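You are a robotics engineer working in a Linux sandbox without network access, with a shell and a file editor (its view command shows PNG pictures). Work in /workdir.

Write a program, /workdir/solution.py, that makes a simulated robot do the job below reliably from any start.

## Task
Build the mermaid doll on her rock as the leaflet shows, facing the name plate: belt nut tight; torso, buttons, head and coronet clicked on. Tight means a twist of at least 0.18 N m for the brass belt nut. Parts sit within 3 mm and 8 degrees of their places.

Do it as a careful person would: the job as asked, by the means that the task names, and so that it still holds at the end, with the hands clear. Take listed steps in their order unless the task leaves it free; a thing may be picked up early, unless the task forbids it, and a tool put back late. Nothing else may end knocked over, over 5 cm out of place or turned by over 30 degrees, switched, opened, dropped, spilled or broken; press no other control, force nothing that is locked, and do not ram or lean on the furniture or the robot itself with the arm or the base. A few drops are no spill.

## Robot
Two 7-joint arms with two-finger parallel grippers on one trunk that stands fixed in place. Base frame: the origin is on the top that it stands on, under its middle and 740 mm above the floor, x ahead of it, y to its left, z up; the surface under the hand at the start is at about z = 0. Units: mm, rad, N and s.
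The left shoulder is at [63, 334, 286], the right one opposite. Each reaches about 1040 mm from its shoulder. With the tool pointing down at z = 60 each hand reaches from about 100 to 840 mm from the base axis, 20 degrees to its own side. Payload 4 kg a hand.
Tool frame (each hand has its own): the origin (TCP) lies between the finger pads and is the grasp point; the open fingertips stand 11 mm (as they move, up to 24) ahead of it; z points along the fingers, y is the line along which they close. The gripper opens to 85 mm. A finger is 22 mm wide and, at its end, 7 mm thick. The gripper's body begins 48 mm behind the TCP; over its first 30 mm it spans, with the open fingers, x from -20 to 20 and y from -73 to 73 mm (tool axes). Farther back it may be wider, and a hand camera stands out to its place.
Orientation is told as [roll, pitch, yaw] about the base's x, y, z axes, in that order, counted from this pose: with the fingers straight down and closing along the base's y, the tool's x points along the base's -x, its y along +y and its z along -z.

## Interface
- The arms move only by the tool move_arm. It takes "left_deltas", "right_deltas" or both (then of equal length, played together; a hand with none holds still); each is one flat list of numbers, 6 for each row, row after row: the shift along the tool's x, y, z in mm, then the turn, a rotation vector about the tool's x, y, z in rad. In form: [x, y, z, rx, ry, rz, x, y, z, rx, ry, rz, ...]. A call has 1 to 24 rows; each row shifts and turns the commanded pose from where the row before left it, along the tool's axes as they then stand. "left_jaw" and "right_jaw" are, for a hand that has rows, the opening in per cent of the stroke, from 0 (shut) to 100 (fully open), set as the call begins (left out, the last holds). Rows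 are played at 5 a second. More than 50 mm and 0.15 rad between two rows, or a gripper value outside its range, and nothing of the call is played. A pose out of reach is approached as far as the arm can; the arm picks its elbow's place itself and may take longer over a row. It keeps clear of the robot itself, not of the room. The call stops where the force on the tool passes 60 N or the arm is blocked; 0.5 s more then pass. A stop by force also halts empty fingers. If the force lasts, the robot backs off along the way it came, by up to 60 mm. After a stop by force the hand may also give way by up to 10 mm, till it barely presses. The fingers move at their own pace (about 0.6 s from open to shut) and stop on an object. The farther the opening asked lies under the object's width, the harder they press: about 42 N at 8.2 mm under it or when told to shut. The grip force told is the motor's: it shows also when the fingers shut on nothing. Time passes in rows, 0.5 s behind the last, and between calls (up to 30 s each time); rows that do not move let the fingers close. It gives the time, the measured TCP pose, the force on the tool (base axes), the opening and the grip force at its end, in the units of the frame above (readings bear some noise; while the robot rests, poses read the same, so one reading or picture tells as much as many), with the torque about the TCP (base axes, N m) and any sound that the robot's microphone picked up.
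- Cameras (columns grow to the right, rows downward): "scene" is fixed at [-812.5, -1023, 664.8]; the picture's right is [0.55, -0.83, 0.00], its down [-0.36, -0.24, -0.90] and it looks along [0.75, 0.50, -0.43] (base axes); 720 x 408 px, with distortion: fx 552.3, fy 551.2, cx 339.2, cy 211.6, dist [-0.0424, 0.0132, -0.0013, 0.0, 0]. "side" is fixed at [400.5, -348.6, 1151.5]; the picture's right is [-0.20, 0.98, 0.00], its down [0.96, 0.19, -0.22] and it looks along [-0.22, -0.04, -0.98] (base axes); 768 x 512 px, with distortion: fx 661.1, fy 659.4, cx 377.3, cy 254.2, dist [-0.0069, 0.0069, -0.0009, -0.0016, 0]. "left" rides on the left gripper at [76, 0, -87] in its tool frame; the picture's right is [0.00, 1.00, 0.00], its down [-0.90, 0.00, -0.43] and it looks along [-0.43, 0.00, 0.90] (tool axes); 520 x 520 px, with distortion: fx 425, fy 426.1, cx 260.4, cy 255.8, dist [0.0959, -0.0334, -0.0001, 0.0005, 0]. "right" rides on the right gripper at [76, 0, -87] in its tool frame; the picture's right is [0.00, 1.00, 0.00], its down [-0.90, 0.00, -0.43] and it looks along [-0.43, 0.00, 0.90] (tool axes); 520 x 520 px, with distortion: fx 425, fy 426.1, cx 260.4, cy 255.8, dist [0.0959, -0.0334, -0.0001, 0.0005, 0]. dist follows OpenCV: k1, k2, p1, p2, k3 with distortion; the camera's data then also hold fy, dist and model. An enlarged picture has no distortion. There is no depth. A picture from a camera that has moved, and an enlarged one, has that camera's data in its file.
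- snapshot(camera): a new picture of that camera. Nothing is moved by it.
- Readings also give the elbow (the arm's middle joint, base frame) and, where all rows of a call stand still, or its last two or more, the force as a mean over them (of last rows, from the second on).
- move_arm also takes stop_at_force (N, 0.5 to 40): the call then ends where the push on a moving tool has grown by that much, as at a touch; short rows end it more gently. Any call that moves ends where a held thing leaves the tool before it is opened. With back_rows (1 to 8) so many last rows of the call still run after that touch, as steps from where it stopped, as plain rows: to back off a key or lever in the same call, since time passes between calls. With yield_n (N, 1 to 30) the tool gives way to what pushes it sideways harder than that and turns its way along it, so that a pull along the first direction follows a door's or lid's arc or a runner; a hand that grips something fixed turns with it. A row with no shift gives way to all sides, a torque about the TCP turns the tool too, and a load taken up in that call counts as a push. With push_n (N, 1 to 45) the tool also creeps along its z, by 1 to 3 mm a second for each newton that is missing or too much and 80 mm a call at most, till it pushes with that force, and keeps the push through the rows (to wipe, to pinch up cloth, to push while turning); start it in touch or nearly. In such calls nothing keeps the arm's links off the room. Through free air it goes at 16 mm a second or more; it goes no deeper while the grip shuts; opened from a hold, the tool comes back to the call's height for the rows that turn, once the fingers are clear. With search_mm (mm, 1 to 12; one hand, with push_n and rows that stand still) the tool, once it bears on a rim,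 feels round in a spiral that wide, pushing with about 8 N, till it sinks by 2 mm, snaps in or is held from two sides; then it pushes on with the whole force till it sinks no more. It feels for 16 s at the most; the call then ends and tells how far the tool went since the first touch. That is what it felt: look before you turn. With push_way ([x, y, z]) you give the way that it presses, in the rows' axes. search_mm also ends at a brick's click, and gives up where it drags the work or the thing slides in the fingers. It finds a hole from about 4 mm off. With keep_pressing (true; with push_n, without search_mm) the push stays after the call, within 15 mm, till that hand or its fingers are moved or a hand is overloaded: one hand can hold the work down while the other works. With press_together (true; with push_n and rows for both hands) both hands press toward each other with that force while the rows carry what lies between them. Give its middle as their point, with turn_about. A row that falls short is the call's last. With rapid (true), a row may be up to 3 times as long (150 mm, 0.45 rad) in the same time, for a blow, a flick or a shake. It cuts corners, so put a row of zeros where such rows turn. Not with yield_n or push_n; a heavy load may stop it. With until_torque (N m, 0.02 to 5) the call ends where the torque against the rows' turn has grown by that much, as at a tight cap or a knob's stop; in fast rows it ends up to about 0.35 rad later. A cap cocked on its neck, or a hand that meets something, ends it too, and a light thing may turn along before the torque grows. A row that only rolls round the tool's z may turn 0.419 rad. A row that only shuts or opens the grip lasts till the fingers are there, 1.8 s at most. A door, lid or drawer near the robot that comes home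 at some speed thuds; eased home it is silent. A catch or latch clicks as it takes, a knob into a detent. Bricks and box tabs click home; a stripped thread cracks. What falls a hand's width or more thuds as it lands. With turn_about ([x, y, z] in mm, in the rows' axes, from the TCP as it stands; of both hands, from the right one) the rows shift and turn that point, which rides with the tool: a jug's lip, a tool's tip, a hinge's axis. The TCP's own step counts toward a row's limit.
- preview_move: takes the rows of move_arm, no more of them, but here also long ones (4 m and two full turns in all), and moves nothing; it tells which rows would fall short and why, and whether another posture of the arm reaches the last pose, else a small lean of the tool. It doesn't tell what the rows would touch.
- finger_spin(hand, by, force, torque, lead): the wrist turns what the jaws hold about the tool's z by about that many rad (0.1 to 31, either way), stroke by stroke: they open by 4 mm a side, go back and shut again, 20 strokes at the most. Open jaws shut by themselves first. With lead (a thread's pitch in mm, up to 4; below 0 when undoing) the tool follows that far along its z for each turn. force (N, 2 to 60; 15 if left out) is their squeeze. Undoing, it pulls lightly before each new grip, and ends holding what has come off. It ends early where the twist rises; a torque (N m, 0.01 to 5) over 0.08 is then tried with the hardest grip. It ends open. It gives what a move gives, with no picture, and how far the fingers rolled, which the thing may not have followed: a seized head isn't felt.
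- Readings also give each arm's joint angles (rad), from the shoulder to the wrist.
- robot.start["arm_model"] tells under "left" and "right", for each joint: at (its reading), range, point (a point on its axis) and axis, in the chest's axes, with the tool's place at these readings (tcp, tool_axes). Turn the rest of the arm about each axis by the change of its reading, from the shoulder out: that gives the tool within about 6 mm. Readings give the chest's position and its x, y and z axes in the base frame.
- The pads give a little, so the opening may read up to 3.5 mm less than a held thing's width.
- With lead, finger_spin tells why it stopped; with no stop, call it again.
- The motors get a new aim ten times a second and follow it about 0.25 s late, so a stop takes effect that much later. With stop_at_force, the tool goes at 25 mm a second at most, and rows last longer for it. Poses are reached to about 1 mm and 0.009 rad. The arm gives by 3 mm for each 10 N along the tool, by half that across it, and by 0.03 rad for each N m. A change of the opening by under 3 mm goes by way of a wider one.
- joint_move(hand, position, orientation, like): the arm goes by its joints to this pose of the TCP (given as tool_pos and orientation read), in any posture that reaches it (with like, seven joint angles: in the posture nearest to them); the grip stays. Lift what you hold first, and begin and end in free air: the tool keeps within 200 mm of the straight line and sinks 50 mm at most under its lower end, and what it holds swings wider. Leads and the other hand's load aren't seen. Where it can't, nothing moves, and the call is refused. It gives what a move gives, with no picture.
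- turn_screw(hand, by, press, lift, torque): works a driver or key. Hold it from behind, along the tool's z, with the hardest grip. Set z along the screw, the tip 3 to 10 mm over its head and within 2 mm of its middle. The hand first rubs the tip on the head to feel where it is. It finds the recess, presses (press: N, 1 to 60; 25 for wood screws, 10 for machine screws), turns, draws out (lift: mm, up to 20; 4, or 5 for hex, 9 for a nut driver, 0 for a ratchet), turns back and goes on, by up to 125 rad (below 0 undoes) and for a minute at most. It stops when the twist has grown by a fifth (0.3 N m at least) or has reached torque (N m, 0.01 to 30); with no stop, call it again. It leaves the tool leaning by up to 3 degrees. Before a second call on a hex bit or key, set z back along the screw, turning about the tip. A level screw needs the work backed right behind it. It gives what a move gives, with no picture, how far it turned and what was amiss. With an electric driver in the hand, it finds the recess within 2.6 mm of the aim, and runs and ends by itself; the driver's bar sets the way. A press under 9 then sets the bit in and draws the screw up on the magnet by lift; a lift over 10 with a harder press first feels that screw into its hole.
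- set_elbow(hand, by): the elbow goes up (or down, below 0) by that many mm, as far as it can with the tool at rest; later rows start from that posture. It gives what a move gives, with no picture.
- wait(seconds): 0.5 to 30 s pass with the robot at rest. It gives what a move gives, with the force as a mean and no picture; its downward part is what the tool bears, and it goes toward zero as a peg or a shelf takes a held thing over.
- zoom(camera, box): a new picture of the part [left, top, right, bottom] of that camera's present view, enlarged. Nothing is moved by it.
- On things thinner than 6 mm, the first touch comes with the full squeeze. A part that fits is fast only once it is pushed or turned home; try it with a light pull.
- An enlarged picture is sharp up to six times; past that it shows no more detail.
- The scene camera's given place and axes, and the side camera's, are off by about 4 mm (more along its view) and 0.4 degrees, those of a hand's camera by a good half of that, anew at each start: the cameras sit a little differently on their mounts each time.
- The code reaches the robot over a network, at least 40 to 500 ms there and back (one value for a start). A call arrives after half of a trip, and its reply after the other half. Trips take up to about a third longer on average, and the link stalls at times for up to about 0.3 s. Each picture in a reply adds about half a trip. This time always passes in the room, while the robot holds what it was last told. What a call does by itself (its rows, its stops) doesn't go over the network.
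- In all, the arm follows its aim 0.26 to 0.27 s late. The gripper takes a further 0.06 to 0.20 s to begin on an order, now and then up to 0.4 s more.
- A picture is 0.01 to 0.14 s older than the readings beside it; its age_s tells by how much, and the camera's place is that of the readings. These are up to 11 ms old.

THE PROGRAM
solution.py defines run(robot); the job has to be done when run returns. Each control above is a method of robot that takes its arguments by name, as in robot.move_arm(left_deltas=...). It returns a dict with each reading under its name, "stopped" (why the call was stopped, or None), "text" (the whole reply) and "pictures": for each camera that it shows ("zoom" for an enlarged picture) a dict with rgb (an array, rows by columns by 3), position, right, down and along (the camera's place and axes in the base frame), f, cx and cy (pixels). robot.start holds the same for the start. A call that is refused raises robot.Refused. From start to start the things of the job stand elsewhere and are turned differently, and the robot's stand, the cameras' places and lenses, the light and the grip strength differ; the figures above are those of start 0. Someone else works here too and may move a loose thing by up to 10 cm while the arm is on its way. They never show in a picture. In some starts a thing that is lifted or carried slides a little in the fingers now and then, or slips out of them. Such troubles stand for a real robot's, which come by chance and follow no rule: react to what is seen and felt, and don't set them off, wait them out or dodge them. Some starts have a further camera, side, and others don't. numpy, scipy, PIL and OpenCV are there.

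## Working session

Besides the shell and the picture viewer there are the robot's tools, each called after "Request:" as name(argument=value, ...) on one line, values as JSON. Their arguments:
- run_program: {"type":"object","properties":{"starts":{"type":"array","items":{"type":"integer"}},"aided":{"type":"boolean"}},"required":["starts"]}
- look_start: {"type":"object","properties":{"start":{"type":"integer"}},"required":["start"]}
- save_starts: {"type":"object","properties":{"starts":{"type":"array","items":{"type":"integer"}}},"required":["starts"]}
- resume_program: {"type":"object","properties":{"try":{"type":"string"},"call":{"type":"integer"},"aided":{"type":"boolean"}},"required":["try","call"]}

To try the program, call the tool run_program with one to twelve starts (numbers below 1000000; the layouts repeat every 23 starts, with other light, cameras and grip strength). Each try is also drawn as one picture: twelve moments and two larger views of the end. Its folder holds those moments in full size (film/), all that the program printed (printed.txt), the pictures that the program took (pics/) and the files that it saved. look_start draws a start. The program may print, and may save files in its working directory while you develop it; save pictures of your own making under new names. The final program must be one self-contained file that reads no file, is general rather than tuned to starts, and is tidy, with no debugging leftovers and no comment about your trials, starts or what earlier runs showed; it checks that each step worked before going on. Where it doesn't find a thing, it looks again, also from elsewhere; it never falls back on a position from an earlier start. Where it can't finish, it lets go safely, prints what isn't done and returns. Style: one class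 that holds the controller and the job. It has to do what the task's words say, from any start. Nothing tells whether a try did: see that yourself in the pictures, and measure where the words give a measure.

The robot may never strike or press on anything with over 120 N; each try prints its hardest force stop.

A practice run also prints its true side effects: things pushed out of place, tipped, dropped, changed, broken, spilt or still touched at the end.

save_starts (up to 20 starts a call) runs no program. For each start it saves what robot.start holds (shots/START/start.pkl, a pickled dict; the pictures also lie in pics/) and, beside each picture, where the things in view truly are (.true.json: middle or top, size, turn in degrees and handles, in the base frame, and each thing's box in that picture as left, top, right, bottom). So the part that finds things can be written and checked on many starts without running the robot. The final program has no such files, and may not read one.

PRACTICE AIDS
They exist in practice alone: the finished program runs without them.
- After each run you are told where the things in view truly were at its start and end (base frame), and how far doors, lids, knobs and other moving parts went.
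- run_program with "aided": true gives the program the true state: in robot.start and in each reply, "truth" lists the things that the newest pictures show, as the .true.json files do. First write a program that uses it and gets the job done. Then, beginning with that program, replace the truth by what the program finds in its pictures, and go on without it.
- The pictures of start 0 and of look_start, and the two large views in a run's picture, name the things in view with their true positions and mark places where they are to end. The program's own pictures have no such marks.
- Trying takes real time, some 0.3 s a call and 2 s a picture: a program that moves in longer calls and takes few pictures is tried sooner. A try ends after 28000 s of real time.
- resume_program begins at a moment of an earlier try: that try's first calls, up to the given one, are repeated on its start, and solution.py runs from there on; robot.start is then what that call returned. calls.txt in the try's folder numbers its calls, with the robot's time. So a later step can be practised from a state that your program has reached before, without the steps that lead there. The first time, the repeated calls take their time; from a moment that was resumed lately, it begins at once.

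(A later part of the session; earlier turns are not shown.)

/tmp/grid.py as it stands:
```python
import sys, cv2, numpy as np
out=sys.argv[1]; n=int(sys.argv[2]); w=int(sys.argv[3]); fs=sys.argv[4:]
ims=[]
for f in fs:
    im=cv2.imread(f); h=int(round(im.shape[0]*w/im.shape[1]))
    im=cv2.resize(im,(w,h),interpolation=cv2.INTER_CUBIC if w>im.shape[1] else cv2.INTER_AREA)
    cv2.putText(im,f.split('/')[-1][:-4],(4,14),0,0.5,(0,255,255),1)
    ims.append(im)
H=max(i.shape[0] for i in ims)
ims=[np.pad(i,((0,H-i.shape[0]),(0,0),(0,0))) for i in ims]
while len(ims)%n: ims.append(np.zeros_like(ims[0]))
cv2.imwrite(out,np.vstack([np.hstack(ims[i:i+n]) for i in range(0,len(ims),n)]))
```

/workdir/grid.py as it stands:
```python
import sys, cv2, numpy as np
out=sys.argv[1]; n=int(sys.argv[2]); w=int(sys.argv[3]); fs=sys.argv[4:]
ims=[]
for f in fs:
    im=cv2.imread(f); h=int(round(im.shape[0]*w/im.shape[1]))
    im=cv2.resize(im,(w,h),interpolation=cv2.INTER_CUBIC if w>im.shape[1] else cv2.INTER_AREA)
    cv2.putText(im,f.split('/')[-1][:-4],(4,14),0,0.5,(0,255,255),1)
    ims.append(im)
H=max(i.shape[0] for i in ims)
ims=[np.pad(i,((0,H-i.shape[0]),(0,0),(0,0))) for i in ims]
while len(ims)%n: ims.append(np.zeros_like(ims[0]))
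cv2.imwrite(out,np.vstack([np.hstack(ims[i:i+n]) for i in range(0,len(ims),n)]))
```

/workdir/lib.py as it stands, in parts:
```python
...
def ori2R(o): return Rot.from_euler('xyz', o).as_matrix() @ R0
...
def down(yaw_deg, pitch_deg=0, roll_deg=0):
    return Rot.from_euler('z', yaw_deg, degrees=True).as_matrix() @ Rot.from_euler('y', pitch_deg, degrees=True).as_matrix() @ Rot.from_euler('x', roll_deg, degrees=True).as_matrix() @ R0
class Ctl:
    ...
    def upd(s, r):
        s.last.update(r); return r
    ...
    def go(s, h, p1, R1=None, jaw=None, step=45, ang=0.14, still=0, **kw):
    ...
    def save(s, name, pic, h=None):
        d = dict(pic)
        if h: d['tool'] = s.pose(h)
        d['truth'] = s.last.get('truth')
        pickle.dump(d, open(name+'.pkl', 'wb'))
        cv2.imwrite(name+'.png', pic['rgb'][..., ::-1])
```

Request:
run_program(starts=[1])

```text
start 1: the program crashed; ended at 3 s after 2 calls; force stops 0; side effects: none; picture: runs/004_start1/film.png
truly, at the start (base frame, mm): display rock middle [279.0, 101.0, 88.0], turned -99.0 degrees; pink tail fin middle [172.0, 257.0, 6.0], turned -126.0 degrees; purple tail section middle [183.0, 428.0, 12.0], turned -80.0 degrees; blue tail section middle [452.0, 266.0, 12.0], turned -99.0 degrees; teal tail section middle [394.0, 346.0, 12.0], turned -99.0 degrees; green tail section middle [371.0, 264.0, 12.0], turned -99.0 degrees; yellow hip frill middle [492.0, 329.0, 5.0], turned -97.0 degrees; right doll arm middle [325.0, -118.0, 53.0], turned -111.0 degrees; left doll arm middle [299.0, -186.0, 53.0], turned -111.0 degrees; pearl necklace middle [160.0, -110.0, 12.0], turned -111.0 degrees; red yarn wig middle [222.0, -191.0, 47.0], turned -111.0 degrees; red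 coral middle [320.0, 357.0, 31.0], turned -99.0 degrees; felt seaweed middle [308.0, 428.0, 35.0], turned -134.0 degrees; orange starfish middle [234.0, 336.0, 7.0], turned -134.0 degrees; white sea urchin middle [537.0, 392.0, 10.0], turned -113.0 degrees; brass belt nut middle [416.0, 424.0, 6.0], turned -99.0 degrees
truly, at the end (base frame, mm): display rock middle [279.0, 101.0, 88.0], turned -99.0 degrees; pink tail fin middle [172.0, 257.0, 6.0], turned -126.0 degrees; purple tail section middle [183.0, 428.0, 12.0], turned -80.0 degrees; blue tail section middle [452.0, 266.0, 12.0], turned -99.0 degrees; teal tail section middle [394.0, 346.0, 12.0], turned -99.0 degrees; green tail section middle [371.0, 264.0, 12.0], turned -99.0 degrees; yellow hip frill middle [492.0, 329.0, 5.0], turned -97.0 degrees; right doll arm middle [325.0, -118.0, 53.0], turned -111.0 degrees; left doll arm middle [299.0, -186.0, 53.0], turned -111.0 degrees; pearl necklace middle [160.0, -110.0, 12.0], turned -111.0 degrees; red yarn wig middle [222.0, -191.0, 47.0], turned -111.0 degrees; red coral middle [320.0, 357.0, 31.0], turned -99.0 degrees; felt seaweed middle [308.0, 428.0, 35.0], turned -134.0 degrees; orange starfish middle [234.0, 336.0, 7.0], turned -134.0 degrees; white sea urchin middle [537.0, 392.0, 10.0], turned -113.0 degrees; brass belt nut middle [416.0, 424.0, 6.0], turned -99.0 degrees
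/workdir/runs/004_start1 ['.link', 'solution.py', 'printed.txt', 'pics'] True
1.6220283508300781 ['stopped', 'text', 'time', 'left_tool_pos', 'left_orientation', 'left_wrist_force', 'left_torque', 'left_opening', 'left_grasp_force', 'left_joint angles', 'left_elbow', 'right_tool_pos', 'right_orientation', 'right_wrist_force', 'right_torque', 'right_opening', 'right_grasp_force', 'right_joint angles', 'right_elbow', "right joints allow a turn about the tool's z of", 'chest position', 'chest axes', 'pictures'] []
time: 1.6
left_tool_pos: [422.4, 342.4, 293.7]
left_orientation: [0.0, -0.002, 0.0]
left_wrist_force: [-0.5, 0.2, 0.1]
left_torque: [0.0, 0.02, 0.03]
left_opening: 85.2
left_grasp_force: 0.0
left_joint angles: [2.042, -0.637, 1.457, 1.766, 0.635, 1.48, 2.463]
left_elbow: [183.9, 543.2, 629.9]
right_tool_pos: [330.7, -129.2, 330.1]
right_orientation: [0.002, 0.0, -0.002]
right_wrist_force: [0.0, 0.4, 0.0]
right_torque: [-0.04, 0.02, 0.02]
right_opening: 85.1
right_grasp_force: 0.0
right_joint angles: [0.641, 0.07, 0.007, 1.712, -0.002, 1.358, 2.508]
right_elbow: [88.0, -320.2, 707.4]
right joints allow a turn about the tool's z of: [5.585, -0.524]
chest position: [-0.1, -0.2, 285.9]
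chest axes: [[1.0, -0.0001, 0.0], [0.0001, 1.0, 0.0], [0.0, 0.0, 1.0]]
1.5256550312042236 []
time: 3.2
left_tool_pos: [422.4, 342.5, 293.7]
left_orientation: [0.0, -0.002, 0.0]
left_wrist_force: [0.0, -1.2, -0.2]
left_torque: [0.01, -0.01, 0.0]
left_opening: 85.2
left_grasp_force: 0.1
left_joint angles: [2.042, -0.637, 1.457, 1.766, 0.635, 1.48, 2.463]
left_elbow: [181.1, 545.0, 630.1]
right_tool_pos: [279.8, -129.8, 229.6]
right_orientation: [-0.002, 0.0, 0.0]
right_wrist_force: [0.5, 0.4, 0.0]
right_torque: [-0.03, 0.0, 0.03]
right_opening: 85.1
right_grasp_force: 0.1
right_joint angles: [0.682, 0.075, -0.056, 2.054, 0.007, 1.014, 2.4]
right_elbow: [87.1, -316.4, 702.7]
right joints allow a turn about the tool's z of: [5.411, -0.698]
chest position: [-0.1, -0.2, 285.9]
chest axes: [[1.0, 0.0, 0.0], [0.0, 1.0, 0.0], [0.0, 0.0, 1.0]]
Traceback (most recent call last):
  File "solution.py", line 13, in run
    c.save('a', r['pictures']['right'], 'right')
                ~~~~~~~~~~~~~^^^^^^^^^
KeyError: 'right'
```

```bash
cd /workdir; cat >> lib.py <<'E'
    def snap(s, h, name=None):
        p = s.upd(s.r.snapshot(camera=h))['pictures'][h]
        if name: s.save(name, p, h if h in ('left','right') else None)
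        return p
    def zoom(s, h, box, name=None):
        p = s.upd(s.r.zoom(camera=h, box=[float(b) for b in box]))['pictures']['zoom']
        if name: s.save(name, p, h if h in ('left','right') else None)
        return p
E
cat > solution.py <<'E'
import sys, os
sys.path.insert(0,'/workdir')
from lib import *
def run(robot):
    c = Ctl(robot)
    r = c.go('right', [330,-130,330], down(0))
    r = c.go('right', [180,-130,230], down(0))
    c.snap('right','a')
    t=time.time()
    r = c.go('left', [330,330,300], down(0))
    print(time.time()-t, list(r['pictures'])); print(r['text'])
    c.snap('left','b')
    t=time.time()
    r = robot.snapshot(camera='left'); print(time.time()-t, list(r), r['text'], {k:v for k,v in r['pictures']['left'].items() if k!='rgb'})
    t=time.time()
    r = robot.zoom(camera='left', box=[100,100,300,300]); print(time.time()-t, list(r), r['text'], r['pictures']['zoom']['rgb'].shape, {k:v for k,v in r['pictures']['zoom'].items() if k!='rgb'})
    t=time.time()
    r = robot.wait(seconds=0.5); print(time.time()-t, r['text'])
    t=time.time()
    r = robot.preview_move(left_deltas=[150,0,280,0,0,0]); print(time.time()-t, r)
    r = robot.preview_move(left_deltas=[230,0,280,0,0,0]); print(time.time()-t, r)
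    r = robot.preview_move(left_deltas=[0,0,0,0,0,3.0, 0,0,0,0,0,3.0]); print(time.time()-t, r)
    t=time.time()
    r = robot.joint_move(hand='left', position=[350,300,280], orientation=[0,0,0.5]); print(time.time()-t, r['text'])
    print([m for m in dir(robot) if not m.startswith('_')])
E
```

```text
(no output)
```

Request:
run_program(starts=[1])

```text
start 1: the program ran to its end; ended at 13 s after 12 calls; force stops 0; side effects: none; picture: runs/005_start1/film.png
truly, at the start (base frame, mm): display rock middle [279.0, 101.0, 88.0], turned -99.0 degrees; pink tail fin middle [172.0, 257.0, 6.0], turned -126.0 degrees; purple tail section middle [183.0, 428.0, 12.0], turned -80.0 degrees; blue tail section middle [452.0, 266.0, 12.0], turned -99.0 degrees; teal tail section middle [394.0, 346.0, 12.0], turned -99.0 degrees; green tail section middle [371.0, 264.0, 12.0], turned -99.0 degrees; yellow hip frill middle [492.0, 329.0, 5.0], turned -97.0 degrees; right doll arm middle [325.0, -118.0, 53.0], turned -111.0 degrees; left doll arm middle [299.0, -186.0, 53.0], turned -111.0 degrees; pearl necklace middle [160.0, -110.0, 12.0], turned -111.0 degrees; red yarn wig middle [222.0, -191.0, 47.0], turned -111.0 degrees; red coral middle [320.0, 357.0, 31.0], turned -99.0 degrees; felt seaweed middle [308.0, 428.0, 35.0], turned -134.0 degrees; orange starfish middle [234.0, 336.0, 7.0], turned -134.0 degrees; white sea urchin middle [537.0, 392.0, 10.0], turned -113.0 degrees; brass belt nut middle [416.0, 424.0, 6.0], turned -99.0 degrees
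truly, at the end (base frame, mm): display rock middle [279.0, 101.0, 88.0], turned -99.0 degrees; pink tail fin middle [172.0, 257.0, 6.0], turned -126.0 degrees; purple tail section middle [183.0, 428.0, 12.0], turned -80.0 degrees; blue tail section middle [452.0, 266.0, 12.0], turned -99.0 degrees; teal tail section middle [394.0, 346.0, 12.0], turned -99.0 degrees; green tail section middle [371.0, 264.0, 12.0], turned -99.0 degrees; yellow hip frill middle [492.0, 329.0, 5.0], turned -97.0 degrees; right doll arm middle [325.0, -118.0, 53.0], turned -111.0 degrees; left doll arm middle [299.0, -186.0, 53.0], turned -111.0 degrees; pearl necklace middle [160.0, -110.0, 12.0], turned -111.0 degrees; red yarn wig middle [222.0, -191.0, 47.0], turned -111.0 degrees; red coral middle [320.0, 357.0, 31.0], turned -99.0 degrees; felt seaweed middle [308.0, 428.0, 35.0], turned -134.0 degrees; orange starfish middle [234.0, 336.0, 7.0], turned -134.0 degrees; white sea urchin middle [537.0, 392.0, 10.0], turned -113.0 degrees; brass belt nut middle [416.0, 424.0, 6.0], turned -99.0 degrees
1, 230.4]
right_orientation: [0.0, 0.0, 0.0]
right_wrist_force: [-0.1, -1.3, -0.5]
right_mean force: [-0.29, -0.2, 0.03]
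right_torque: [0.04, 0.01, 0.0]
right_opening: 85.1
right_grasp_force: 0.0
right_joint angles: [0.799, -0.077, -0.209, 2.199, -0.019, 1.018, 2.143]
right_elbow: [41.3, -357.4, 705.0]
chest position: [-0.1, -0.2, 285.9]
chest axes: [[1.0, 0.0, 0.0], [0.0, 1.0, 0.0], [0.0, 0.0, 1.0]]
0.5666680335998535 {'stopped': None, 'text': 'left hand would fall short: row 1 (row 1: joint 4 at its end (1 is at the shoulder); short by 142.0 mm and 0.0 rad; no clear posture reaches the last pose from here; it does with the tool turned by [-0.367, 0.367, 0.0] rad about the base axes)', 'left hand would fall short': 'row 1 (row 1: joint 4 at its end (1 is at the shoulder); short by 142.0 mm and 0.0 rad; no clear posture reaches the last pose from here; it does with the tool turned by [-0.367, 0.367, 0.0] rad about the base axes)', 'pictures': {}}
1.0770728588104248 {'stopped': None, 'text': "left hand would fall short: row 1 (row 1: the arm would meet the robot's body; short by 204.0 mm and 0.0 rad; no clear posture reaches the last pose from here)", 'left hand would fall short': "row 1 (row 1: the arm would meet the robot's body; short by 204.0 mm and 0.0 rad; no clear posture reaches the last pose from here)", 'pictures': {}}
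2.2047104835510254 {'stopped': None, 'text': 'left hand would fall short: row 1, 2 (row 1: joint 6, 7 at its end (1 is at the shoulder); short by 2.0 mm and 1.536 rad; another posture of the arm reaches the last pose)', 'left hand would fall short': 'row 1, 2 (row 1: joint 6, 7 at its end (1 is at the shoulder); short by 2.0 mm and 1.536 rad; another posture of the arm reaches the last pose)', 'pictures': {}}
1.4569814205169678 time: 12.9
left_tool_pos: [349.9, 300.1, 280.3]
left_orientation: [0.002, -0.002, 0.504]
left_wrist_force: [0.1, -1.1, 0.7]
left_torque: [0.01, 0.03, 0.0]
left_opening: 85.2
left_grasp_force: 0.1
left_joint angles: [1.803, -0.384, 1.335, 1.979, 0.393, 1.279, 2.035]
left_elbow: [105.6, 477.3, 678.9]
right_tool_pos: [179.9, -129.2, 230.4]
right_orientation: [0.0, 0.0, 0.0]
right_wrist_force: [0.2, -0.3, -0.3]
right_torque: [-0.03, -0.01, 0.01]
right_opening: 85.1
right_grasp_force: 0.3
right_joint angles: [0.799, -0.077, -0.209, 2.199, -0.019, 1.018, 2.143]
right_elbow: [41.3, -357.4, 705.0]
chest position: [-0.1, -0.2, 285.9]
chest axes: [[1.0, 0.0, 0.0], [0.0, 1.0, 0.0], [0.0, 0.0, 1.0]]
['Refused', 'start']
```

```bash
cd /workdir; grep -n -E "^[0-9]" runs/005_start1/printed.txt | cut -c1-700 | head; cat runs/005_start1/calls.txt; python3 grid.py /tmp/g.png 2 780 runs/005_start1/[ab].png
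```

```text
1:1.1909947395324707 []
22:1.624321699142456 ['stopped', 'text', 'taken', 'pictures'] taken {'position': array([253.6, 329.7, 387.1]), 'right': array([-0.e+00,  1.e+00, -9.e-04]), 'down': array([9.018e-01, 5.000e-04, 4.319e-01]), 'along': array([ 4.319e-01, -7.000e-04, -9.018e-01]), 'f': 425.0, 'cx': 260.4, 'cy': 255.8, 'fy': 426.1, 'dist': array([ 0.0959, -0.0334, -0.0001,  0.0005,  0.    ]), 'model': 'radial', 'age_s': 0.098}
23:1.4632453918457031 ['stopped', 'text', '2.63 times; it has an f, cx and cy of its own', 'pictures'] 2.63 times; it has an f, cx and cy of its own (520, 520, 3) {'position': array([253.6, 329.6, 387.1]), 'right': array([-0.e+00,  1.e+00, -7.e-04]), 'down': array([9.018e-01, 4.000e-04, 4.320e-01]), 'along': array([ 4.320e-01, -6.000e-04, -9.018e-01]), 'f': 1116.8, 'cx': 416.0, 'cy': 403.6, 'age_s': 0.095}
24:0.8932430744171143 time: 9.5
45:0.5666680335998535 {'stopped': None, 'text': 'left hand would fall short: row 1 (row 1: joint 4 at its end (1 is at the shoulder); short by 142.0 mm and 0.0 rad; no clear posture reaches the last pose from here; it does with the tool turned by [-0.367, 0.367, 0.0] rad about the base axes)', 'left hand would fall short': 'row 1 (row 1: joint 4 at its end (1 is at the shoulder); short by 142.0 mm and 0.0 rad; no clear posture reaches the last pose from here; it does with the tool turned by [-0.367, 0.367, 0.0] rad about the base axes)', 'pictures': {}}
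46:1.0770728588104248 {'stopped': None, 'text': "left hand would fall short: row 1 (row 1: the arm would meet the robot's body; short by 204.0 mm and 0.0 rad; no clear posture reaches the last pose from here)", 'left hand would fall short': "row 1 (row 1: the arm would meet the robot's body; short by 204.0 mm and 0.0 rad; no clear posture reaches the last pose from here)", 'pictures': {}}
47:2.2047104835510254 {'stopped': None, 'text': 'left hand would fall short: row 1, 2 (row 1: joint 6, 7 at its end (1 is at the shoulder); short by 2.0 mm and 1.536 rad; another posture of the arm reaches the last pose)', 'left hand would fall short': 'row 1, 2 (row 1: joint 6, 7 at its end (1 is at the shoulder); short by 2.0 mm and 1.536 rad; another posture of the arm reaches the last pose)', 'pictures': {}}
48:1.4569814205169678 time: 12.9
1 2.2 s move_arm
2 4.2 s move_arm
3 4.5 s snapshot
4 6.3 s move_arm
5 6.7 s snapshot
6 7.3 s snapshot
7 7.9 s zoom
8 9.5 s wait
9 9.9 s preview_move
10 10.3 s preview_move
11 10.8 s preview_move
12 12.9 s joint_move
```

View /tmp/g.png

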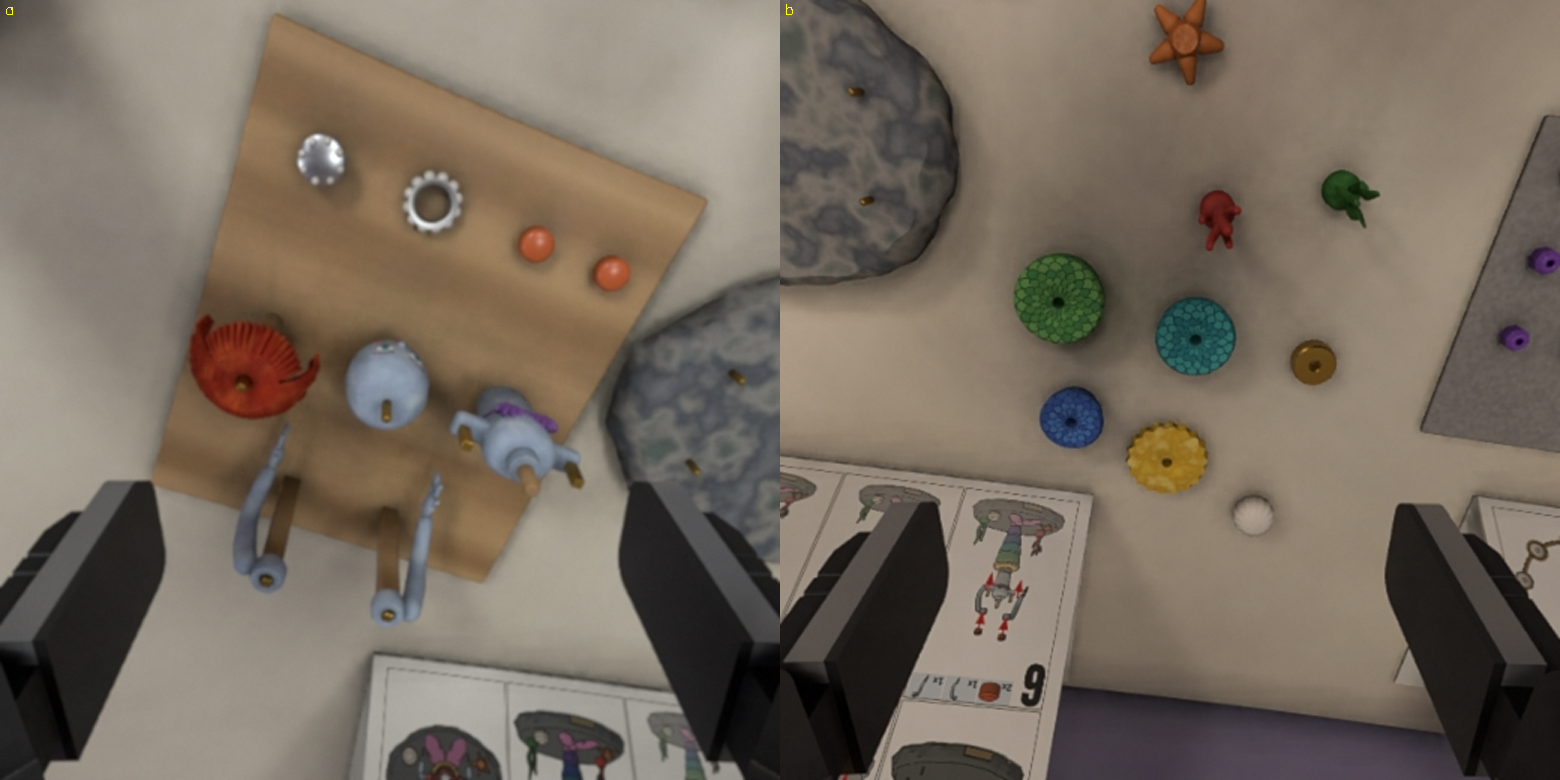

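```bash
cd /workdir; cat > /tmp/k.py <<'E'
import pickle, numpy as np
from scipy.spatial.transform import Rotation as Rot
np.set_printoptions(precision=3, suppress=True)
for s in (0,5):
  d=pickle.load(open(f'shots/{s}/start.pkl','rb'))
  for h in ('left','right'):
    m=d['arm_model'][h]
    T=np.eye(4); P=[];A=[]
    for q,p,a in zip(m['at'],m['point'],m['axis']):
        p=np.array(p);a=np.array(a);a/=np.linalg.norm(a)
        P.append(T[:3,:3]@p+T[:3,3]);A.append(T[:3,:3]@a)
        R=Rot.from_rotvec(-q*a).as_matrix(); M=np.eye(4);M[:3,:3]=R;M[:3,3]=p-R@p
        T=T@M
    print(h); print(np.c_[P,A]); print(T[:3,:3]@m['tcp']+T[:3,3]); print(T[:3,:3]@np.array(m['tool_axes']).T)
E
python3 /tmp/k.py; python3 - <<'E'
import pickle
for s in range(23):
    d=pickle.load(open(f'/workdir/shots/{s}/start.pkl','rb'))
    print(s,d['left_joint angles'],d['right_joint angles'],d['left_orientation'],d['right_orientation'], d['pictures']['left']['dist'][:2], d['pictures']['left']['cx'])
E
```

```text
left
[[  60.     330.    -128.3      0.       0.      -1.   ]
 [  59.951  335.36     0.       0.       1.       0.   ]
 [  59.956  341.709  210.438   -0.       0.       1.   ]
 [  60.014  335.336  420.81     0.       1.      -0.   ]
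 [  59.996  329.032  629.236   -0.       0.       1.   ]
 [  59.921  328.775  735.162    0.       1.      -0.   ]
 [  59.884  328.701  902.662   -0.       0.       1.   ]]
[  59.844  328.699 1044.662]
[[-1. -0. -0.]
 [ 0. -1.  0.]
 [-0.  0.  1.]]
right
[[  60.    -330.    -128.3      0.       0.       1.   ]
 [  59.988 -335.376    0.       0.       1.       0.   ]
 [  59.974 -341.754  210.391   -0.      -0.      -1.   ]
 [  60.014 -335.356  420.855    0.       1.       0.   ]
 [  60.067 -329.027  629.242   -0.       0.      -1.   ]
 [  60.153 -328.86   735.193    0.       1.       0.   ]
 [  60.148 -328.732  902.593   -0.       0.      -1.   ]]
[  60.159 -328.744 1044.693]
[[-1. -0.  0.]
 [ 0. -1. -0.]
 [ 0. -0.  1.]]
left
[[  60.     330.    -128.3      0.       0.      -1.   ]
 [  59.963  335.381    0.      -0.       1.       0.   ]
 [  59.969  341.751  210.392   -0.       0.       1.   ]
 [  59.973  335.447  420.777   -0.       1.      -0.   ]
 [  59.959  329.048  629.161   -0.       0.       1.   ]
 [  59.935  328.919  735.112   -0.       1.      -0.   ]
 [  59.946  328.708  902.512   -0.       0.       1.   ]]
[  59.957  328.714 1044.612]
[[-1.  0. -0.]
 [-0. -1.  0.]
 [-0.  0.  1.]]
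right
[[  60.    -330.    -128.3      0.       0.       1.   ]
 [  60.05  -335.345    0.      -0.       1.       0.   ]
 [  59.987 -341.692  210.349   -0.      -0.      -1.   ]
 [  60.01  -335.37   420.734    0.       1.       0.   ]
 [  60.001 -328.983  629.148   -0.       0.      -1.   ]
 [  60.052 -328.858  735.033    0.       1.       0.   ]
 [  60.004 -328.651  902.433   -0.       0.      -1.   ]]
[  60.017 -328.657 1044.533]
[[-1. -0.  0.]
 [ 0. -1. -0.]
 [ 0. -0.  1.]]
0 [0.649, 0.775, 0.026, 0.604, -0.017, 1.763, 2.508] [0.171, 0.379, 0.773, 1.662, -0.279, 1.216, -2.477] [0.0, 0.0, 0.0] [0.0, 0.0, 0.0] [ 0.0959 -0.0334] 260.4
1 [2.042, -0.637, 1.457, 1.766, 0.635, 1.48, 2.463] [0.773, 0.319, -0.01, 1.319, 0.003, 1.501, 2.358] [0.0, -0.002, 0.0] [0.0, 0.0, 0.0] [ 0.0959 -0.0334] 260.4
2 [0.791, 0.443, -0.091, 1.436, 0.042, 1.264, 2.257] [0.456, 0.33, 1.065, 1.758, -0.304, 1.234, -2.452] [0.0, 0.0, 0.0] [0.0, 0.0, 0.0] [ 0.0959 -0.0334] 260.4
3 [0.326, 0.574, 0.948, 1.461, -0.469, 1.346, -2.492] [0.768, 0.339, -0.028, 1.407, 0.009, 1.395, 2.346] [0.0, 0.0, 0.0] [0.0, 0.0, 0.0] [ 0.0959 -0.0334] 260.4
4 [0.246, 0.367, 0.801, 1.368, -0.262, 1.515, -2.606] [0.386, 0.426, -0.304, 1.374, 0.127, 1.361, 2.45] [0.0, 0.0, 0.0] [0.0, 0.0, 0.0] [ 0.0959 -0.0334] 260.4
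5 [-0.726, 0.436, -1.208, 1.529, 0.41, 1.457, 2.644] [0.295, 0.469, -0.436, 1.473, 0.202, 1.246, 2.388] [0.0, -0.002, 0.0] [0.0, 0.0, 0.0] [ 0.0959 -0.0334] 260.4
6 [-0.745, 0.637, -1.775, 1.604, 0.625, 1.665, 2.131] [0.398, 0.499, -0.351, 1.419, 0.175, 1.253, 2.377] [0.0, 0.0, 0.0] [0.0, 0.0, 0.0] [ 0.0959 -0.0334] 260.4
7 [0.583, 0.436, 1.155, 1.569, -0.403, 1.4, -2.534] [0.819, 0.368, 0.009, 1.377, -0.003, 1.396, 2.332] [0.0, 0.0, 0.0] [0.0, 0.0, 0.0] [ 0.0959 -0.0334] 260.4
8 [0.766, 0.501, -0.195, 1.401, 0.098, 1.248, 2.173] [-1.283, 0.412, 0.435, 1.374, -0.173, 1.393, -1.426] [0.0, 0.0, 0.0] [0.0, 0.0, 0.0] [ 0.0959 -0.0334] 260.4
9 [0.543, 0.45, 1.007, 1.555, -0.387, 1.349, -2.637] [0.349, 0.394, -0.339, 1.272, 0.129, 1.496, 2.468] [0.0, -0.002, -0.002] [0.0, 0.0, 0.0] [ 0.0959 -0.0334] 260.4
10 [2.028, -0.733, 1.236, 1.656, 0.695, 1.728, 2.375] [0.295, 0.394, -0.38, 1.396, 0.147, 1.379, 2.464] [0.0, 0.0, 0.0] [0.0, 0.0, 0.0] [ 0.0959 -0.0334] 260.4
11 [2.234, -0.731, 1.384, 1.602, 0.723, 1.67, 2.318] [0.754, 0.349, -0.042, 1.48, 0.016, 1.312, 2.344] [0.002, -0.002, 0.0] [0.0, 0.0, 0.0] [ 0.0959 -0.0334] 260.4
12 [0.515, 0.464, 0.944, 1.595, -0.387, 1.281, -2.651] [0.169, 0.405, -0.552, 1.408, 0.213, 1.386, 2.417] [0.0, -0.002, 0.0] [0.0, 0.0, 0.0] [ 0.0959 -0.0334] 260.4
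13 [0.41, 0.291, 0.7, 1.731, -0.201, 1.192, -2.798] [0.63, 0.284, -0.145, 1.461, 0.042, 1.4, 2.363] [0.0, 0.0, 0.0] [0.0, 0.0, 0.0] [ 0.0959 -0.0334] 260.4
14 [0.623, 0.358, 1.033, 1.653, -0.318, 1.311, -2.676] [0.763, 0.304, -0.002, 1.393, 0.0, 1.445, 2.377] [0.0, -0.002, 0.0] [0.0, 0.0, 0.0] [ 0.0959 -0.0334] 260.4
15 [0.611, 0.4, 1.297, 1.494, -0.384, 1.536, -2.463] [0.78, 0.346, -0.014, 1.428, 0.005, 1.367, 2.346] [-0.001, -0.002, 0.0] [0.0, 0.0, 0.0] [ 0.0959 -0.0334] 260.4
16 [0.543, 0.298, 1.031, 1.518, -0.257, 1.468, -2.648] [0.763, 0.353, -0.012, 1.557, 0.005, 1.232, 2.365] [0.0, -0.002, 0.0] [0.0, 0.0, 0.0] [ 0.0959 -0.0334] 260.4
17 [0.307, 0.379, 0.929, 1.588, -0.311, 1.33, -2.48] [0.75, 0.342, -0.03, 1.524, 0.01, 1.276, 2.36] [0.0, -0.002, 0.0] [0.0, 0.0, 0.0] [ 0.0959 -0.0334] 260.4
18 [-0.665, 0.726, -1.234, 1.447, 0.684, 1.445, 2.573] [0.529, 0.283, -0.253, 1.552, 0.072, 1.316, 2.351] [0.0, 0.0, 0.0] [0.0, 0.0, 0.0] [ 0.0959 -0.0334] 260.4
19 [-0.682, 0.654, -1.501, 1.468, 0.653, 1.607, 2.37] [0.627, 0.293, -0.145, 1.534, 0.044, 1.316, 2.365] [0.0, -0.002, 0.0] [0.0, 0.0, 0.0] [ 0.0959 -0.0334] 260.4
20 [0.78, 0.426, -0.079, 1.468, 0.033, 1.25, 2.279] [0.454, 0.319, 1.059, 1.766, -0.295, 1.229, -2.459] [0.0, 0.0, 0.0] [0.0, 0.0, 0.0] [ 0.0959 -0.0334] 260.4
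21 [0.279, 0.443, 0.649, 1.41, -0.267, 1.377, -2.766] [0.764, 0.391, -0.038, 1.569, 0.016, 1.183, 2.337] [0.0, 0.0, 0.0] [0.0, 0.0, 0.0] [ 0.0959 -0.0334] 260.4
22 [0.564, 0.454, -0.415, 1.447, 0.185, 1.281, 2.147] [-0.005, 0.387, 0.686, 1.55, -0.251, 1.293, -2.419] [0.0, 0.0, 0.0] [0.0, -0.002, 0.0] [ 0.0959 -0.0334] 260.4
```

```bash
cd /workdir; python3 - <<'E'
import pickle, numpy as np
from lib import *
np.set_printoptions(precision=4, suppress=True, linewidth=200)
for s in range(0,23,2):
    d=pickle.load(open(f'/workdir/shots/{s}/start.pkl','rb'))
    o=[]
    for h in ('left','right'):
        p=np.array(d[h+'_tool_pos']);R=ori2R(d[h+'_orientation']);c=d['pictures'][h]
        m=d['arm_model'][h]
        o+= [R.T@(c['position']-p), R.T@c['along'], (R.T@c['right'])[[0,2]]]
    print(s,*o)
E
```

```text
0 [ 74.7  -0.3 -86.7] [-0.4301  0.0008  0.9028] [-0.0007 -0.0012] [ 76.   -0.5 -86.8] [-0.43    0.0011  0.9028] [-0.0006 -0.0015]
2 [ 76.3  -0.2 -86.7] [-0.4301  0.      0.9027] [-0.0006 -0.0003] [ 76.1   0.1 -87.1] [-0.4303  0.0002  0.9027] [-0.0004 -0.0005]
4 [ 75.9   0.6 -86.4] [-0.4312  0.0004  0.9023] [ 0.0007 -0.0001] [ 75.5  -0.2 -87. ] [-0.4309  0.0006  0.9024] [ 0.0006 -0.0004]
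6 [ 76.4   0.2 -86.7] [-0.4306 -0.001   0.9026] [-0.0002  0.0009] [ 75.6   0.4 -86.8] [-0.43   -0.0006  0.9029] [-0.0014  0.    ]
8 [ 75.6  -0.6 -86.8] [-0.4312 -0.0013  0.9022] [-0.001   0.0009] [ 75.9  -0.1 -86.8] [-0.4316 -0.0011  0.902 ] [-0.0007  0.0008]
10 [ 75.4  -0.9 -86.6] [-0.4323  0.0003  0.9017] [-0.001  -0.0008] [ 76.6  -0.1 -86.9] [-0.4328 -0.0005  0.9015] [-0.0015 -0.0002]
12 [ 74.9264   0.6    -86.85  ] [-0.4292  0.0004  0.9033] [-0.0007 -0.0008] [ 75.3  -0.3 -86.6] [-0.4303  0.0009  0.9026] [ 0.    -0.001]
14 [ 75.227    0.3    -86.5506] [-0.4278  0.      0.9039] [-0.001  -0.0005] [ 75.6  -0.6 -86.9] [-0.4285 -0.0001  0.9036] [-0.0006 -0.0002]
16 [ 75.2264   0.5    -86.8506] [-0.4292 -0.0001  0.9032] [-0.0004  0.    ] [ 75.5  -0.6 -87.1] [-0.4297 -0.0005  0.903 ] [0.     0.0005]
18 [ 75.4   0.3 -86.7] [-0.4301  0.0014  0.9027] [ 0.0004 -0.0013] [ 75.6  -0.4 -87. ] [-0.4301  0.0014  0.9028] [ 0.0004 -0.0014]
20 [ 75.2  -0.1 -86.9] [-0.4315  0.0001  0.9022] [-0.0001 -0.0002] [ 76.   -0.1 -87.2] [-0.4313  0.0003  0.9022] [ 0.     -0.0003]
22 [ 75.6  -0.4 -86.8] [-0.4302 -0.0007  0.9028] [0.0001 0.0008] [ 75.826    0.2    -87.0518] [-0.4294 -0.0015  0.9032] [0.0003 0.0018]
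```

```bash
cd /workdir; cat > lib.py <<'E'
import numpy as np, cv2, json, time, pickle, os
from scipy.spatial.transform import Rotation as Rot
np.set_printoptions(precision=2, suppress=True, linewidth=200)
R0 = np.diag([-1.0, 1.0, -1.0])
def rz(a): return Rot.from_euler('z', a, degrees=True).as_matrix()
def ry(a): return Rot.from_euler('y', a, degrees=True).as_matrix()
def rx(a): return Rot.from_euler('x', a, degrees=True).as_matrix()
def ori2R(o): return Rot.from_euler('xyz', o).as_matrix() @ R0
def R2ori(R): return Rot.from_matrix(R @ R0).as_euler('xyz')
def down(yaw, tilt=0, roll=0):
    "tilt>0: camera side down"
    return rz(yaw) @ ry(-tilt) @ rx(roll) @ R0
CAM = np.array([76., 0, -87]); CA = np.array([-0.4301, 0, 0.9028])
SH = {'left': np.array([60., 330, 286]), 'right': np.array([60., -330, 286])}
def wrap(a): return (a+180) % 360-180
def lookpose(target, yaw, elev, dist):
    R = down(yaw, 64.53-elev)
    cam = np.array(target, float) - R@CA*dist
    return cam - R@CAM, R
def ik(h, p, R, psi=0):
    d = p - 309.5*R[:, 2] - SH[h]; D = np.linalg.norm(d); L1, L2 = 420.8, 314.3
    if not 245 < D < 733: return None
    u = d/D; up = np.array([0, 0, 1.])-u*u[2]; up /= np.linalg.norm(up); sd = np.cross(up, u)
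    a = (L1*L1-L2*L2+D*D)/(2*D); E = a*u+np.sqrt(L1*L1-a*a)*(np.cos(psi)*up+np.sin(psi)*sd)
    e = E/L1; f = (d-E)/L2
    q2 = np.arccos(e[2]); q1 = np.arctan2(e[1], e[0])
    if e[:2]@u[:2] < 0: q2 = -q2; q1 = (q1+2*np.pi) % (2*np.pi)-np.pi
    A = rz(np.degrees(q1))@ry(np.degrees(q2)); g = A.T@f
    q4 = np.arccos(g[2]); q3 = -np.arctan2(g[1], g[0])
    A = A@rz(-np.degrees(q3))@ry(np.degrees(q4)); M = A.T@R@np.diag([-1, -1, 1.])
    q6 = np.arccos(M[2, 2]); q5 = -np.arctan2(M[1, 2], M[0, 2]); q7 = -np.arctan2(M[2, 1], -M[2, 0])
    q = np.array([q1, q2, q3, q4, q5, q6, q7])
    return q*np.array([-1, 1, -1, 1, -1, 1, -1]) if h == 'left' else q
class Ctl:
    def __init__(s, robot):
        s.r = robot; s.last = dict(robot.start); s.n = 0
    def upd(s, r):
        s.last.update(r); return r
    def pose(s, h):
        return np.array(s.last[h+'_tool_pos'], float), ori2R(s.last[h+'_orientation'])
    def q(s, h): return np.array(s.last[h+'_joint angles'])
    def path(s, h, p, R, p1, R1, step=45, ang=0.14):
        def split(R):
            z = R[:, 2]; ax = np.cross([0, 0, -1.], z); n = np.linalg.norm(ax)
            sw = ax/n*np.arctan2(n, -z[2]) if n > 1e-9 else np.zeros(3)
            M = Rot.from_rotvec(-sw).as_matrix()@R@R0
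            return sw, np.degrees(np.arctan2(M[1, 0], M[0, 0]))
        s0, y0 = split(R); s1, y1 = split(R1)
        best = None
        for k in (0, -1, 1):
            dy = wrap(y1-y0)+360*k
            n = max(1, int(np.ceil(max(np.linalg.norm(p1-p)/step, np.hypot(np.radians(dy), np.linalg.norm(s1-s0))/ang))))
            P = [(p+(p1-p)*i/n, Rot.from_rotvec(s0+(s1-s0)*i/n).as_matrix()@rz(y0+dy*i/n)@R0) for i in range(n+1)]
            qs = [q[6] for q in (ik(h, *a) for a in P) if q is not None]
            if not qs: return P
            q7 = np.unwrap([s.q(h)[6]]+qs)
            cost = max(0, abs(q7[-1])-3.1)*1000+abs(dy)
            if best is None or cost < best[0]: best = cost, P
        return best[1]
    def go(s, h, p1, R1=None, jaw=None, step=45, ang=0.14, still=0, **kw):
        p, R = s.pose(h)
        if R1 is None: R1 = R
        P = s.path(h, p, R, np.array(p1, float), R1, step, ang)
        rows = [list(a[1].T@(b[0]-a[0]))+list(Rot.from_matrix(a[1].T@b[1]).as_rotvec()) for a, b in zip(P, P[1:])]+[[0]*6]*still
        while rows:
            a = {h+'_deltas': [float(v) for r in rows[:24] for v in r]}
            if jaw is not None: a[h+'_jaw'] = float(jaw)
            r = s.upd(s.r.move_arm(**a, **kw)); rows = rows[24:]
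            if r['stopped']: print('STOPPED', r['stopped']); break
        e = s.pose(h)[0]-p1
        if np.linalg.norm(e) > 3 and not r['stopped']: print('short', e, s.q(h))
        return r
    def jaw(s, h, mm):
        return s.upd(s.r.move_arm(**{h+'_deltas': [0.]*6, h+'_jaw': float(np.clip(mm/85*100, 0, 100))}))
    def save(s, name, pic, h=None):
        d = dict(pic)
        if h: d['tool'] = s.pose(h); d['q'] = s.q(h); d['hand'] = h
        d['truth'] = s.last.get('truth'); d['last'] = {k: v for k, v in s.last.items() if k != 'pictures'}
        pickle.dump(d, open(name+'.pkl', 'wb'))
        cv2.imwrite(name+'.png', pic['rgb'][..., ::-1])
    def snap(s, h, name=None):
        p = s.upd(s.r.snapshot(camera=h))['pictures'][h]
        if name: s.save(name, p, h if h in ('left', 'right') else None)
        return p
    def zoom(s, h, box, name=None):
        p = s.upd(s.r.zoom(camera=h, box=[float(b) for b in box]))['pictures']['zoom']
        if name: s.save(name, p, h if h in ('left', 'right') else None)
        return p
    def campose(s, h):
        p, R = s.pose(h)
        return dict(position=p+R@CAM, right=R[:, 1], down=R@np.array([-0.9028, 0, -0.4301]), along=R@CA, f=425., fy=426.1, cx=260.4, cy=255.8, dist=np.array([0.0959, -0.0334, -0.0001, 0.0005, 0]))
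    def zoomat(s, h, X, size, name=None):
        c = s.campose(h); uv = proj(c, np.array([X], float))[0]
        w = max(40, 425*size/2/((X-c['position'])@c['along']))
        u, v = np.clip(uv, w, 520-w)
        return s.zoom(h, [u-w, v-w, u+w, v+w], name)
def proj(c, X):
    Y = (X-c['position'])@np.array([c['right'], c['down'], c['along']]).T
    x = Y[..., 0]/Y[..., 2]; y = Y[..., 1]/Y[..., 2]
    if 'dist' in c:
        k1, k2, p1, p2, k3 = c['dist']; r = x*x+y*y; g = 1+r*(k1+r*(k2+r*k3))
        x, y = x*g+2*p1*x*y+p2*(r+2*x*x), y*g+p1*(r+2*y*y)+2*p2*x*y
    return np.stack([c['cx']+c['f']*x, c['cy']+c.get('fy', c['f'])*y], -1)
E
python3 - <<'E'
from lib import *
for s in (0,1,8):
    d=pickle.load(open(f'/workdir/shots/{s}/start.pkl','rb'))
    for h in ('left','right'):
        print(ik(h,np.array(d[h+'_tool_pos']),ori2R(d[h+'_orientation'])), d[h+'_joint angles'])
E
cat > solution.py <<'E'
import sys, os
sys.path.insert(0,'/workdir')
from lib import *
def run(robot):
    c = Ctl(robot)
    c.go('right', [300,-400,380], down(-30))
    c.go('left', [380,250,330], down(0))
    T = np.array([279,101,25.])
    i=0
    for yaw,el,d in [(-20,65,340),(20,55,330),(60,80,330),(100,60,330),(140,85,340),(180,65,320),(220,80,330),(260,60,340),(290,70,340),(200,50,330),(130,60,400),(50,50,340),(-10,85,340)]:
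        p,R = lookpose(T,yaw,el,d)
        q = ik('left',p,R)
        if q is None: print('no ik',yaw,el); continue
        c.go('left',p,R,still=2)
        print(yaw,el,p,c.pose('left')[0]-p,q,c.q('left'))
        c.snap('left',f'v{i:02d}'); c.zoomat('left',T,240,f'z{i:02d}'); i+=1
E
```

```text
[ 0.64  0.78 -0.    0.6   0.    1.76  2.5 ] [0.649, 0.775, 0.026, 0.604, -0.017, 1.763, 2.508]
[-0.38  0.32 -0.    1.64  0.    1.18 -2.76] [0.171, 0.379, 0.773, 1.662, -0.279, 1.216, -2.477]
[-0.03  0.15  0.    1.74 -0.    1.25 -3.11] [2.042, -0.637, 1.457, 1.766, 0.635, 1.48, 2.463]
[ 0.78  0.32 -0.    1.32  0.    1.5   2.36] [0.773, 0.319, -0.01, 1.319, 0.003, 1.501, 2.358]
[ 0.89  0.49  0.    1.41 -0.    1.24  2.25] [0.766, 0.501, -0.195, 1.401, 0.098, 1.248, 2.173]
[-1.56  0.4   0.    1.36 -0.    1.38 -1.58] [-1.283, 0.412, 0.435, 1.374, -0.173, 1.393, -1.426]
```

Request:
run_program(starts=[1])

```text
start 1: the program ran to its end; ended at 60 s after 41 calls; force stops 0; side effects: none; picture: runs/006_start1/film.png
truly, at the start (base frame, mm): display rock middle [279.0, 101.0, 88.0], turned -99.0 degrees; pink tail fin middle [172.0, 257.0, 6.0], turned -126.0 degrees; purple tail section middle [183.0, 428.0, 12.0], turned -80.0 degrees; blue tail section middle [452.0, 266.0, 12.0], turned -99.0 degrees; teal tail section middle [394.0, 346.0, 12.0], turned -99.0 degrees; green tail section middle [371.0, 264.0, 12.0], turned -99.0 degrees; yellow hip frill middle [492.0, 329.0, 5.0], turned -97.0 degrees; right doll arm middle [325.0, -118.0, 53.0], turned -111.0 degrees; left doll arm middle [299.0, -186.0, 53.0], turned -111.0 degrees; pearl necklace middle [160.0, -110.0, 12.0], turned -111.0 degrees; red yarn wig middle [222.0, -191.0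, 47.0], turned -111.0 degrees; red coral middle [320.0, 357.0, 31.0], turned -99.0 degrees; felt seaweed middle [308.0, 428.0, 35.0], turned -134.0 degrees; orange starfish middle [234.0, 336.0, 7.0], turned -134.0 degrees; white sea urchin middle [537.0, 392.0, 10.0], turned -113.0 degrees; brass belt nut middle [416.0, 424.0, 6.0], turned -99.0 degrees
truly, at the end (base frame, mm): display rock middle [279.0, 101.0, 88.0], turned -99.0 degrees; pink tail fin middle [172.0, 257.0, 6.0], turned -126.0 degrees; purple tail section middle [183.0, 428.0, 12.0], turned -80.0 degrees; blue tail section middle [452.0, 266.0, 12.0], turned -99.0 degrees; teal tail section middle [394.0, 346.0, 12.0], turned -99.0 degrees; green tail section middle [371.0, 264.0, 12.0], turned -99.0 degrees; yellow hip frill middle [492.0, 329.0, 5.0], turned -97.0 degrees; right doll arm middle [325.0, -118.0, 53.0], turned -111.0 degrees; left doll arm middle [299.0, -186.0, 53.0], turned -111.0 degrees; pearl necklace middle [160.0, -110.0, 12.0], turned -111.0 degrees; red yarn wig middle [222.0, -191.0, 47.0], turned -111.0 degrees; red coral middle [320.0, 357.0, 31.0], turned -99.0 degrees; felt seaweed middle [308.0, 428.0, 35.0], turned -134.0 degrees; orange starfish middle [234.0, 336.0, 7.0], turned -134.0 degrees; white sea urchin middle [537.0, 392.0, 10.0], turned -113.0 degrees; brass belt nut middle [416.0, 424.0, 6.0], turned -99.0 degrees
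short [-1.1  3.1  2. ] [ 0.32 -0.2   0.47  1.77  0.09  1.54  2.75]
-20 65 [214.7  124.4  245.52] [-0.5   0.8   0.08] [ 0.92 -0.04  0.    2.11 -0.01  1.07  2.57] [ 2.39 -0.29  1.23  2.14  0.29  1.12  2.19]
20 55 [185.08  66.82 222.1 ] [ 0.42 -1.32  1.  ] [1.3  0.08 0.   2.1  0.2  0.99 1.38] [2.4  0.13 1.24 2.12 0.05 0.98 1.6 ]
60 80 [275.36  94.69 245.87] [ 0.44  1.51 -0.17] [ 0.57  0.08  0.    2.03 -0.31  1.04  1.69] [ 1.75  0.17  1.37  2.06 -0.48  1.14  1.94]
100 60 [293.31  19.87 230.06] [-0.41 -0.57  0.84] [0.95 0.32 0.   1.74 0.04 1.16 0.43] [ 1.83  0.67  1.45  1.76 -0.6   1.38  1.14]
140 85 [270.48 108.15 255.63] [-0.78 -1.15 -0.53] [ 0.87 -0.18 -0.    2.26  0.09  0.71 -0.24] [ 2.42  0.63  2.29  2.29 -0.76  1.09  0.91]
180 65 [338.97 101.   227.39] [-0.07  0.9  -0.59] [ 0.69  0.21 -0.    1.89  0.01  1.03 -0.69] [ 1.7   0.75  1.73  1.92 -0.75  1.42  0.22]
220 80 [284.58 105.68 245.87] [ 0.82 -0.58 -0.17] [ 1.04  0.12  0.    1.98  0.3   1.1  -1.89] [ 2.23  0.45  1.62  2.02 -0.21  1.08 -1.22]
260 60 [294.17 187.06 238.72] [0.13 1.04 0.48] [ 0.46 -0.01  0.    2.11 -0.09  1.02 -1.81] [ 2.07  0.24  1.9   2.14 -0.34  1.11 -1.41]
290 70 [262.26 147.   250.65] [-1.56 -0.1   0.55] [ 0.78  0.05 -0.    2.01  0.04  1.17 -2.72] [ 2.04  0.59  1.88  2.04 -0.48  1.37 -1.9 ]
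200 50 [388.7  140.93 212.64] [ 1.1  -0.43 -1.24] [ 0.38  0.4   0.    1.71 -0.18  1.23 -0.66] [ 1.    0.51  0.93  1.74 -0.53  1.37 -0.26]
130 60 [354.46  11.07 290.68] [ 0.04  0.83 -0.68] [ 0.83  0.37 -0.    1.45  0.    1.4   0.04] [ 1.26  0.41  0.65  1.46 -0.22  1.43  0.27]
50 50 [199.83   6.65 220.3 ] [ 0.97 -0.95  1.3 ] [1.34 0.31 0.   1.82 0.22 1.17 0.83] [1.59 0.31 0.33 1.83 0.12 1.16 0.95]
-10 85 [289.95  99.07 255.63] [-1.05  1.03 -0.03] [ 0.64  0.33 -0.    1.7  -0.16  1.44  2.72] [ 0.43  0.35 -0.27  1.69 -0.09  1.43  2.64]
```

```bash
cd /workdir; python3 grid.py /tmp/g.png 4 420 runs/006_start1/z0[0-7].png; python3 - <<'E'
from lib import *
np.set_printoptions(precision=4)
for i in range(13):
    v=pickle.load(open(f'runs/006_start1/v{i:02d}.pkl','rb')); z=pickle.load(open(f'runs/006_start1/z{i:02d}.pkl','rb'))
    p,R=v['tool']
    print(R.T@(v['position']-p), R.T@v['along'], z['position']-v['position'], z['along']-v['along'], v['age_s'])
E
```

```text
[ 74.9506  -0.009  -86.63  ] [-0.4311 -0.0004  0.9023] [ 0.  -0.1  0. ] [0. 0. 0.] 0.085
[ 75.2481  -0.3824 -86.4228] [-0.4295 -0.0011  0.9031] [0. 0. 0.] [ 0.     -0.0001  0.    ] 0.081
[ 75.984   -0.6519 -86.464 ] [-0.4307  0.      0.9025] [0.  0.  0.1] [ 0.     -0.0001  0.    ] 0.094
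[ 76.0581  -0.6202 -86.8891] [-0.4291 -0.0006  0.9033] [0.  0.  0.1] [ 0.     -0.0001 -0.0001] 0.108
[ 76.5558  -0.064  -86.45  ] [-0.431  -0.0004  0.9024] [-0.1  0.   0. ] [-0.0002 -0.0002  0.0001] 0.11
[ 75.9551   0.6512 -86.074 ] [-0.4298 -0.0009  0.9028] [-0.1  0.1  0.1] [-0.0001 -0.0004  0.    ] 0.083
[ 75.8225   0.253  -86.5622] [-0.4307 -0.0003  0.9025] [ 0.   0.  -0.1] [-0.0001 -0.0002  0.    ] 0.106
[ 75.1458   0.6841 -86.4863] [-0.4303  0.0006  0.9027] [-0.1  0.   0. ] [0. 0. 0.] 0.106
[ 75.2224   0.4361 -86.5544] [-0.4308 -0.0007  0.9024] [0. 0. 0.] [-0.0001 -0.0001  0.    ] 0.084
[ 75.8747   0.4344 -87.1563] [-0.4295 -0.0006  0.9031] [0. 0. 0.] [0.0001 0.     0.    ] 0.085
[ 76.5621  -0.163  -86.6625] [-0.4303  0.0005  0.9026] [0. 0. 0.] [ 0.     -0.0001 -0.0001] 0.081
[ 75.979   -0.9439 -86.6875] [-0.4293  0.0007  0.9031] [0. 0. 0.] [0. 0. 0.] 0.08
[ 74.6112  -0.6334 -86.7772] [-0.4304 -0.0011  0.9027] [-0.1  0.   0. ] [0.0002 0.     0.    ] 0.1
```

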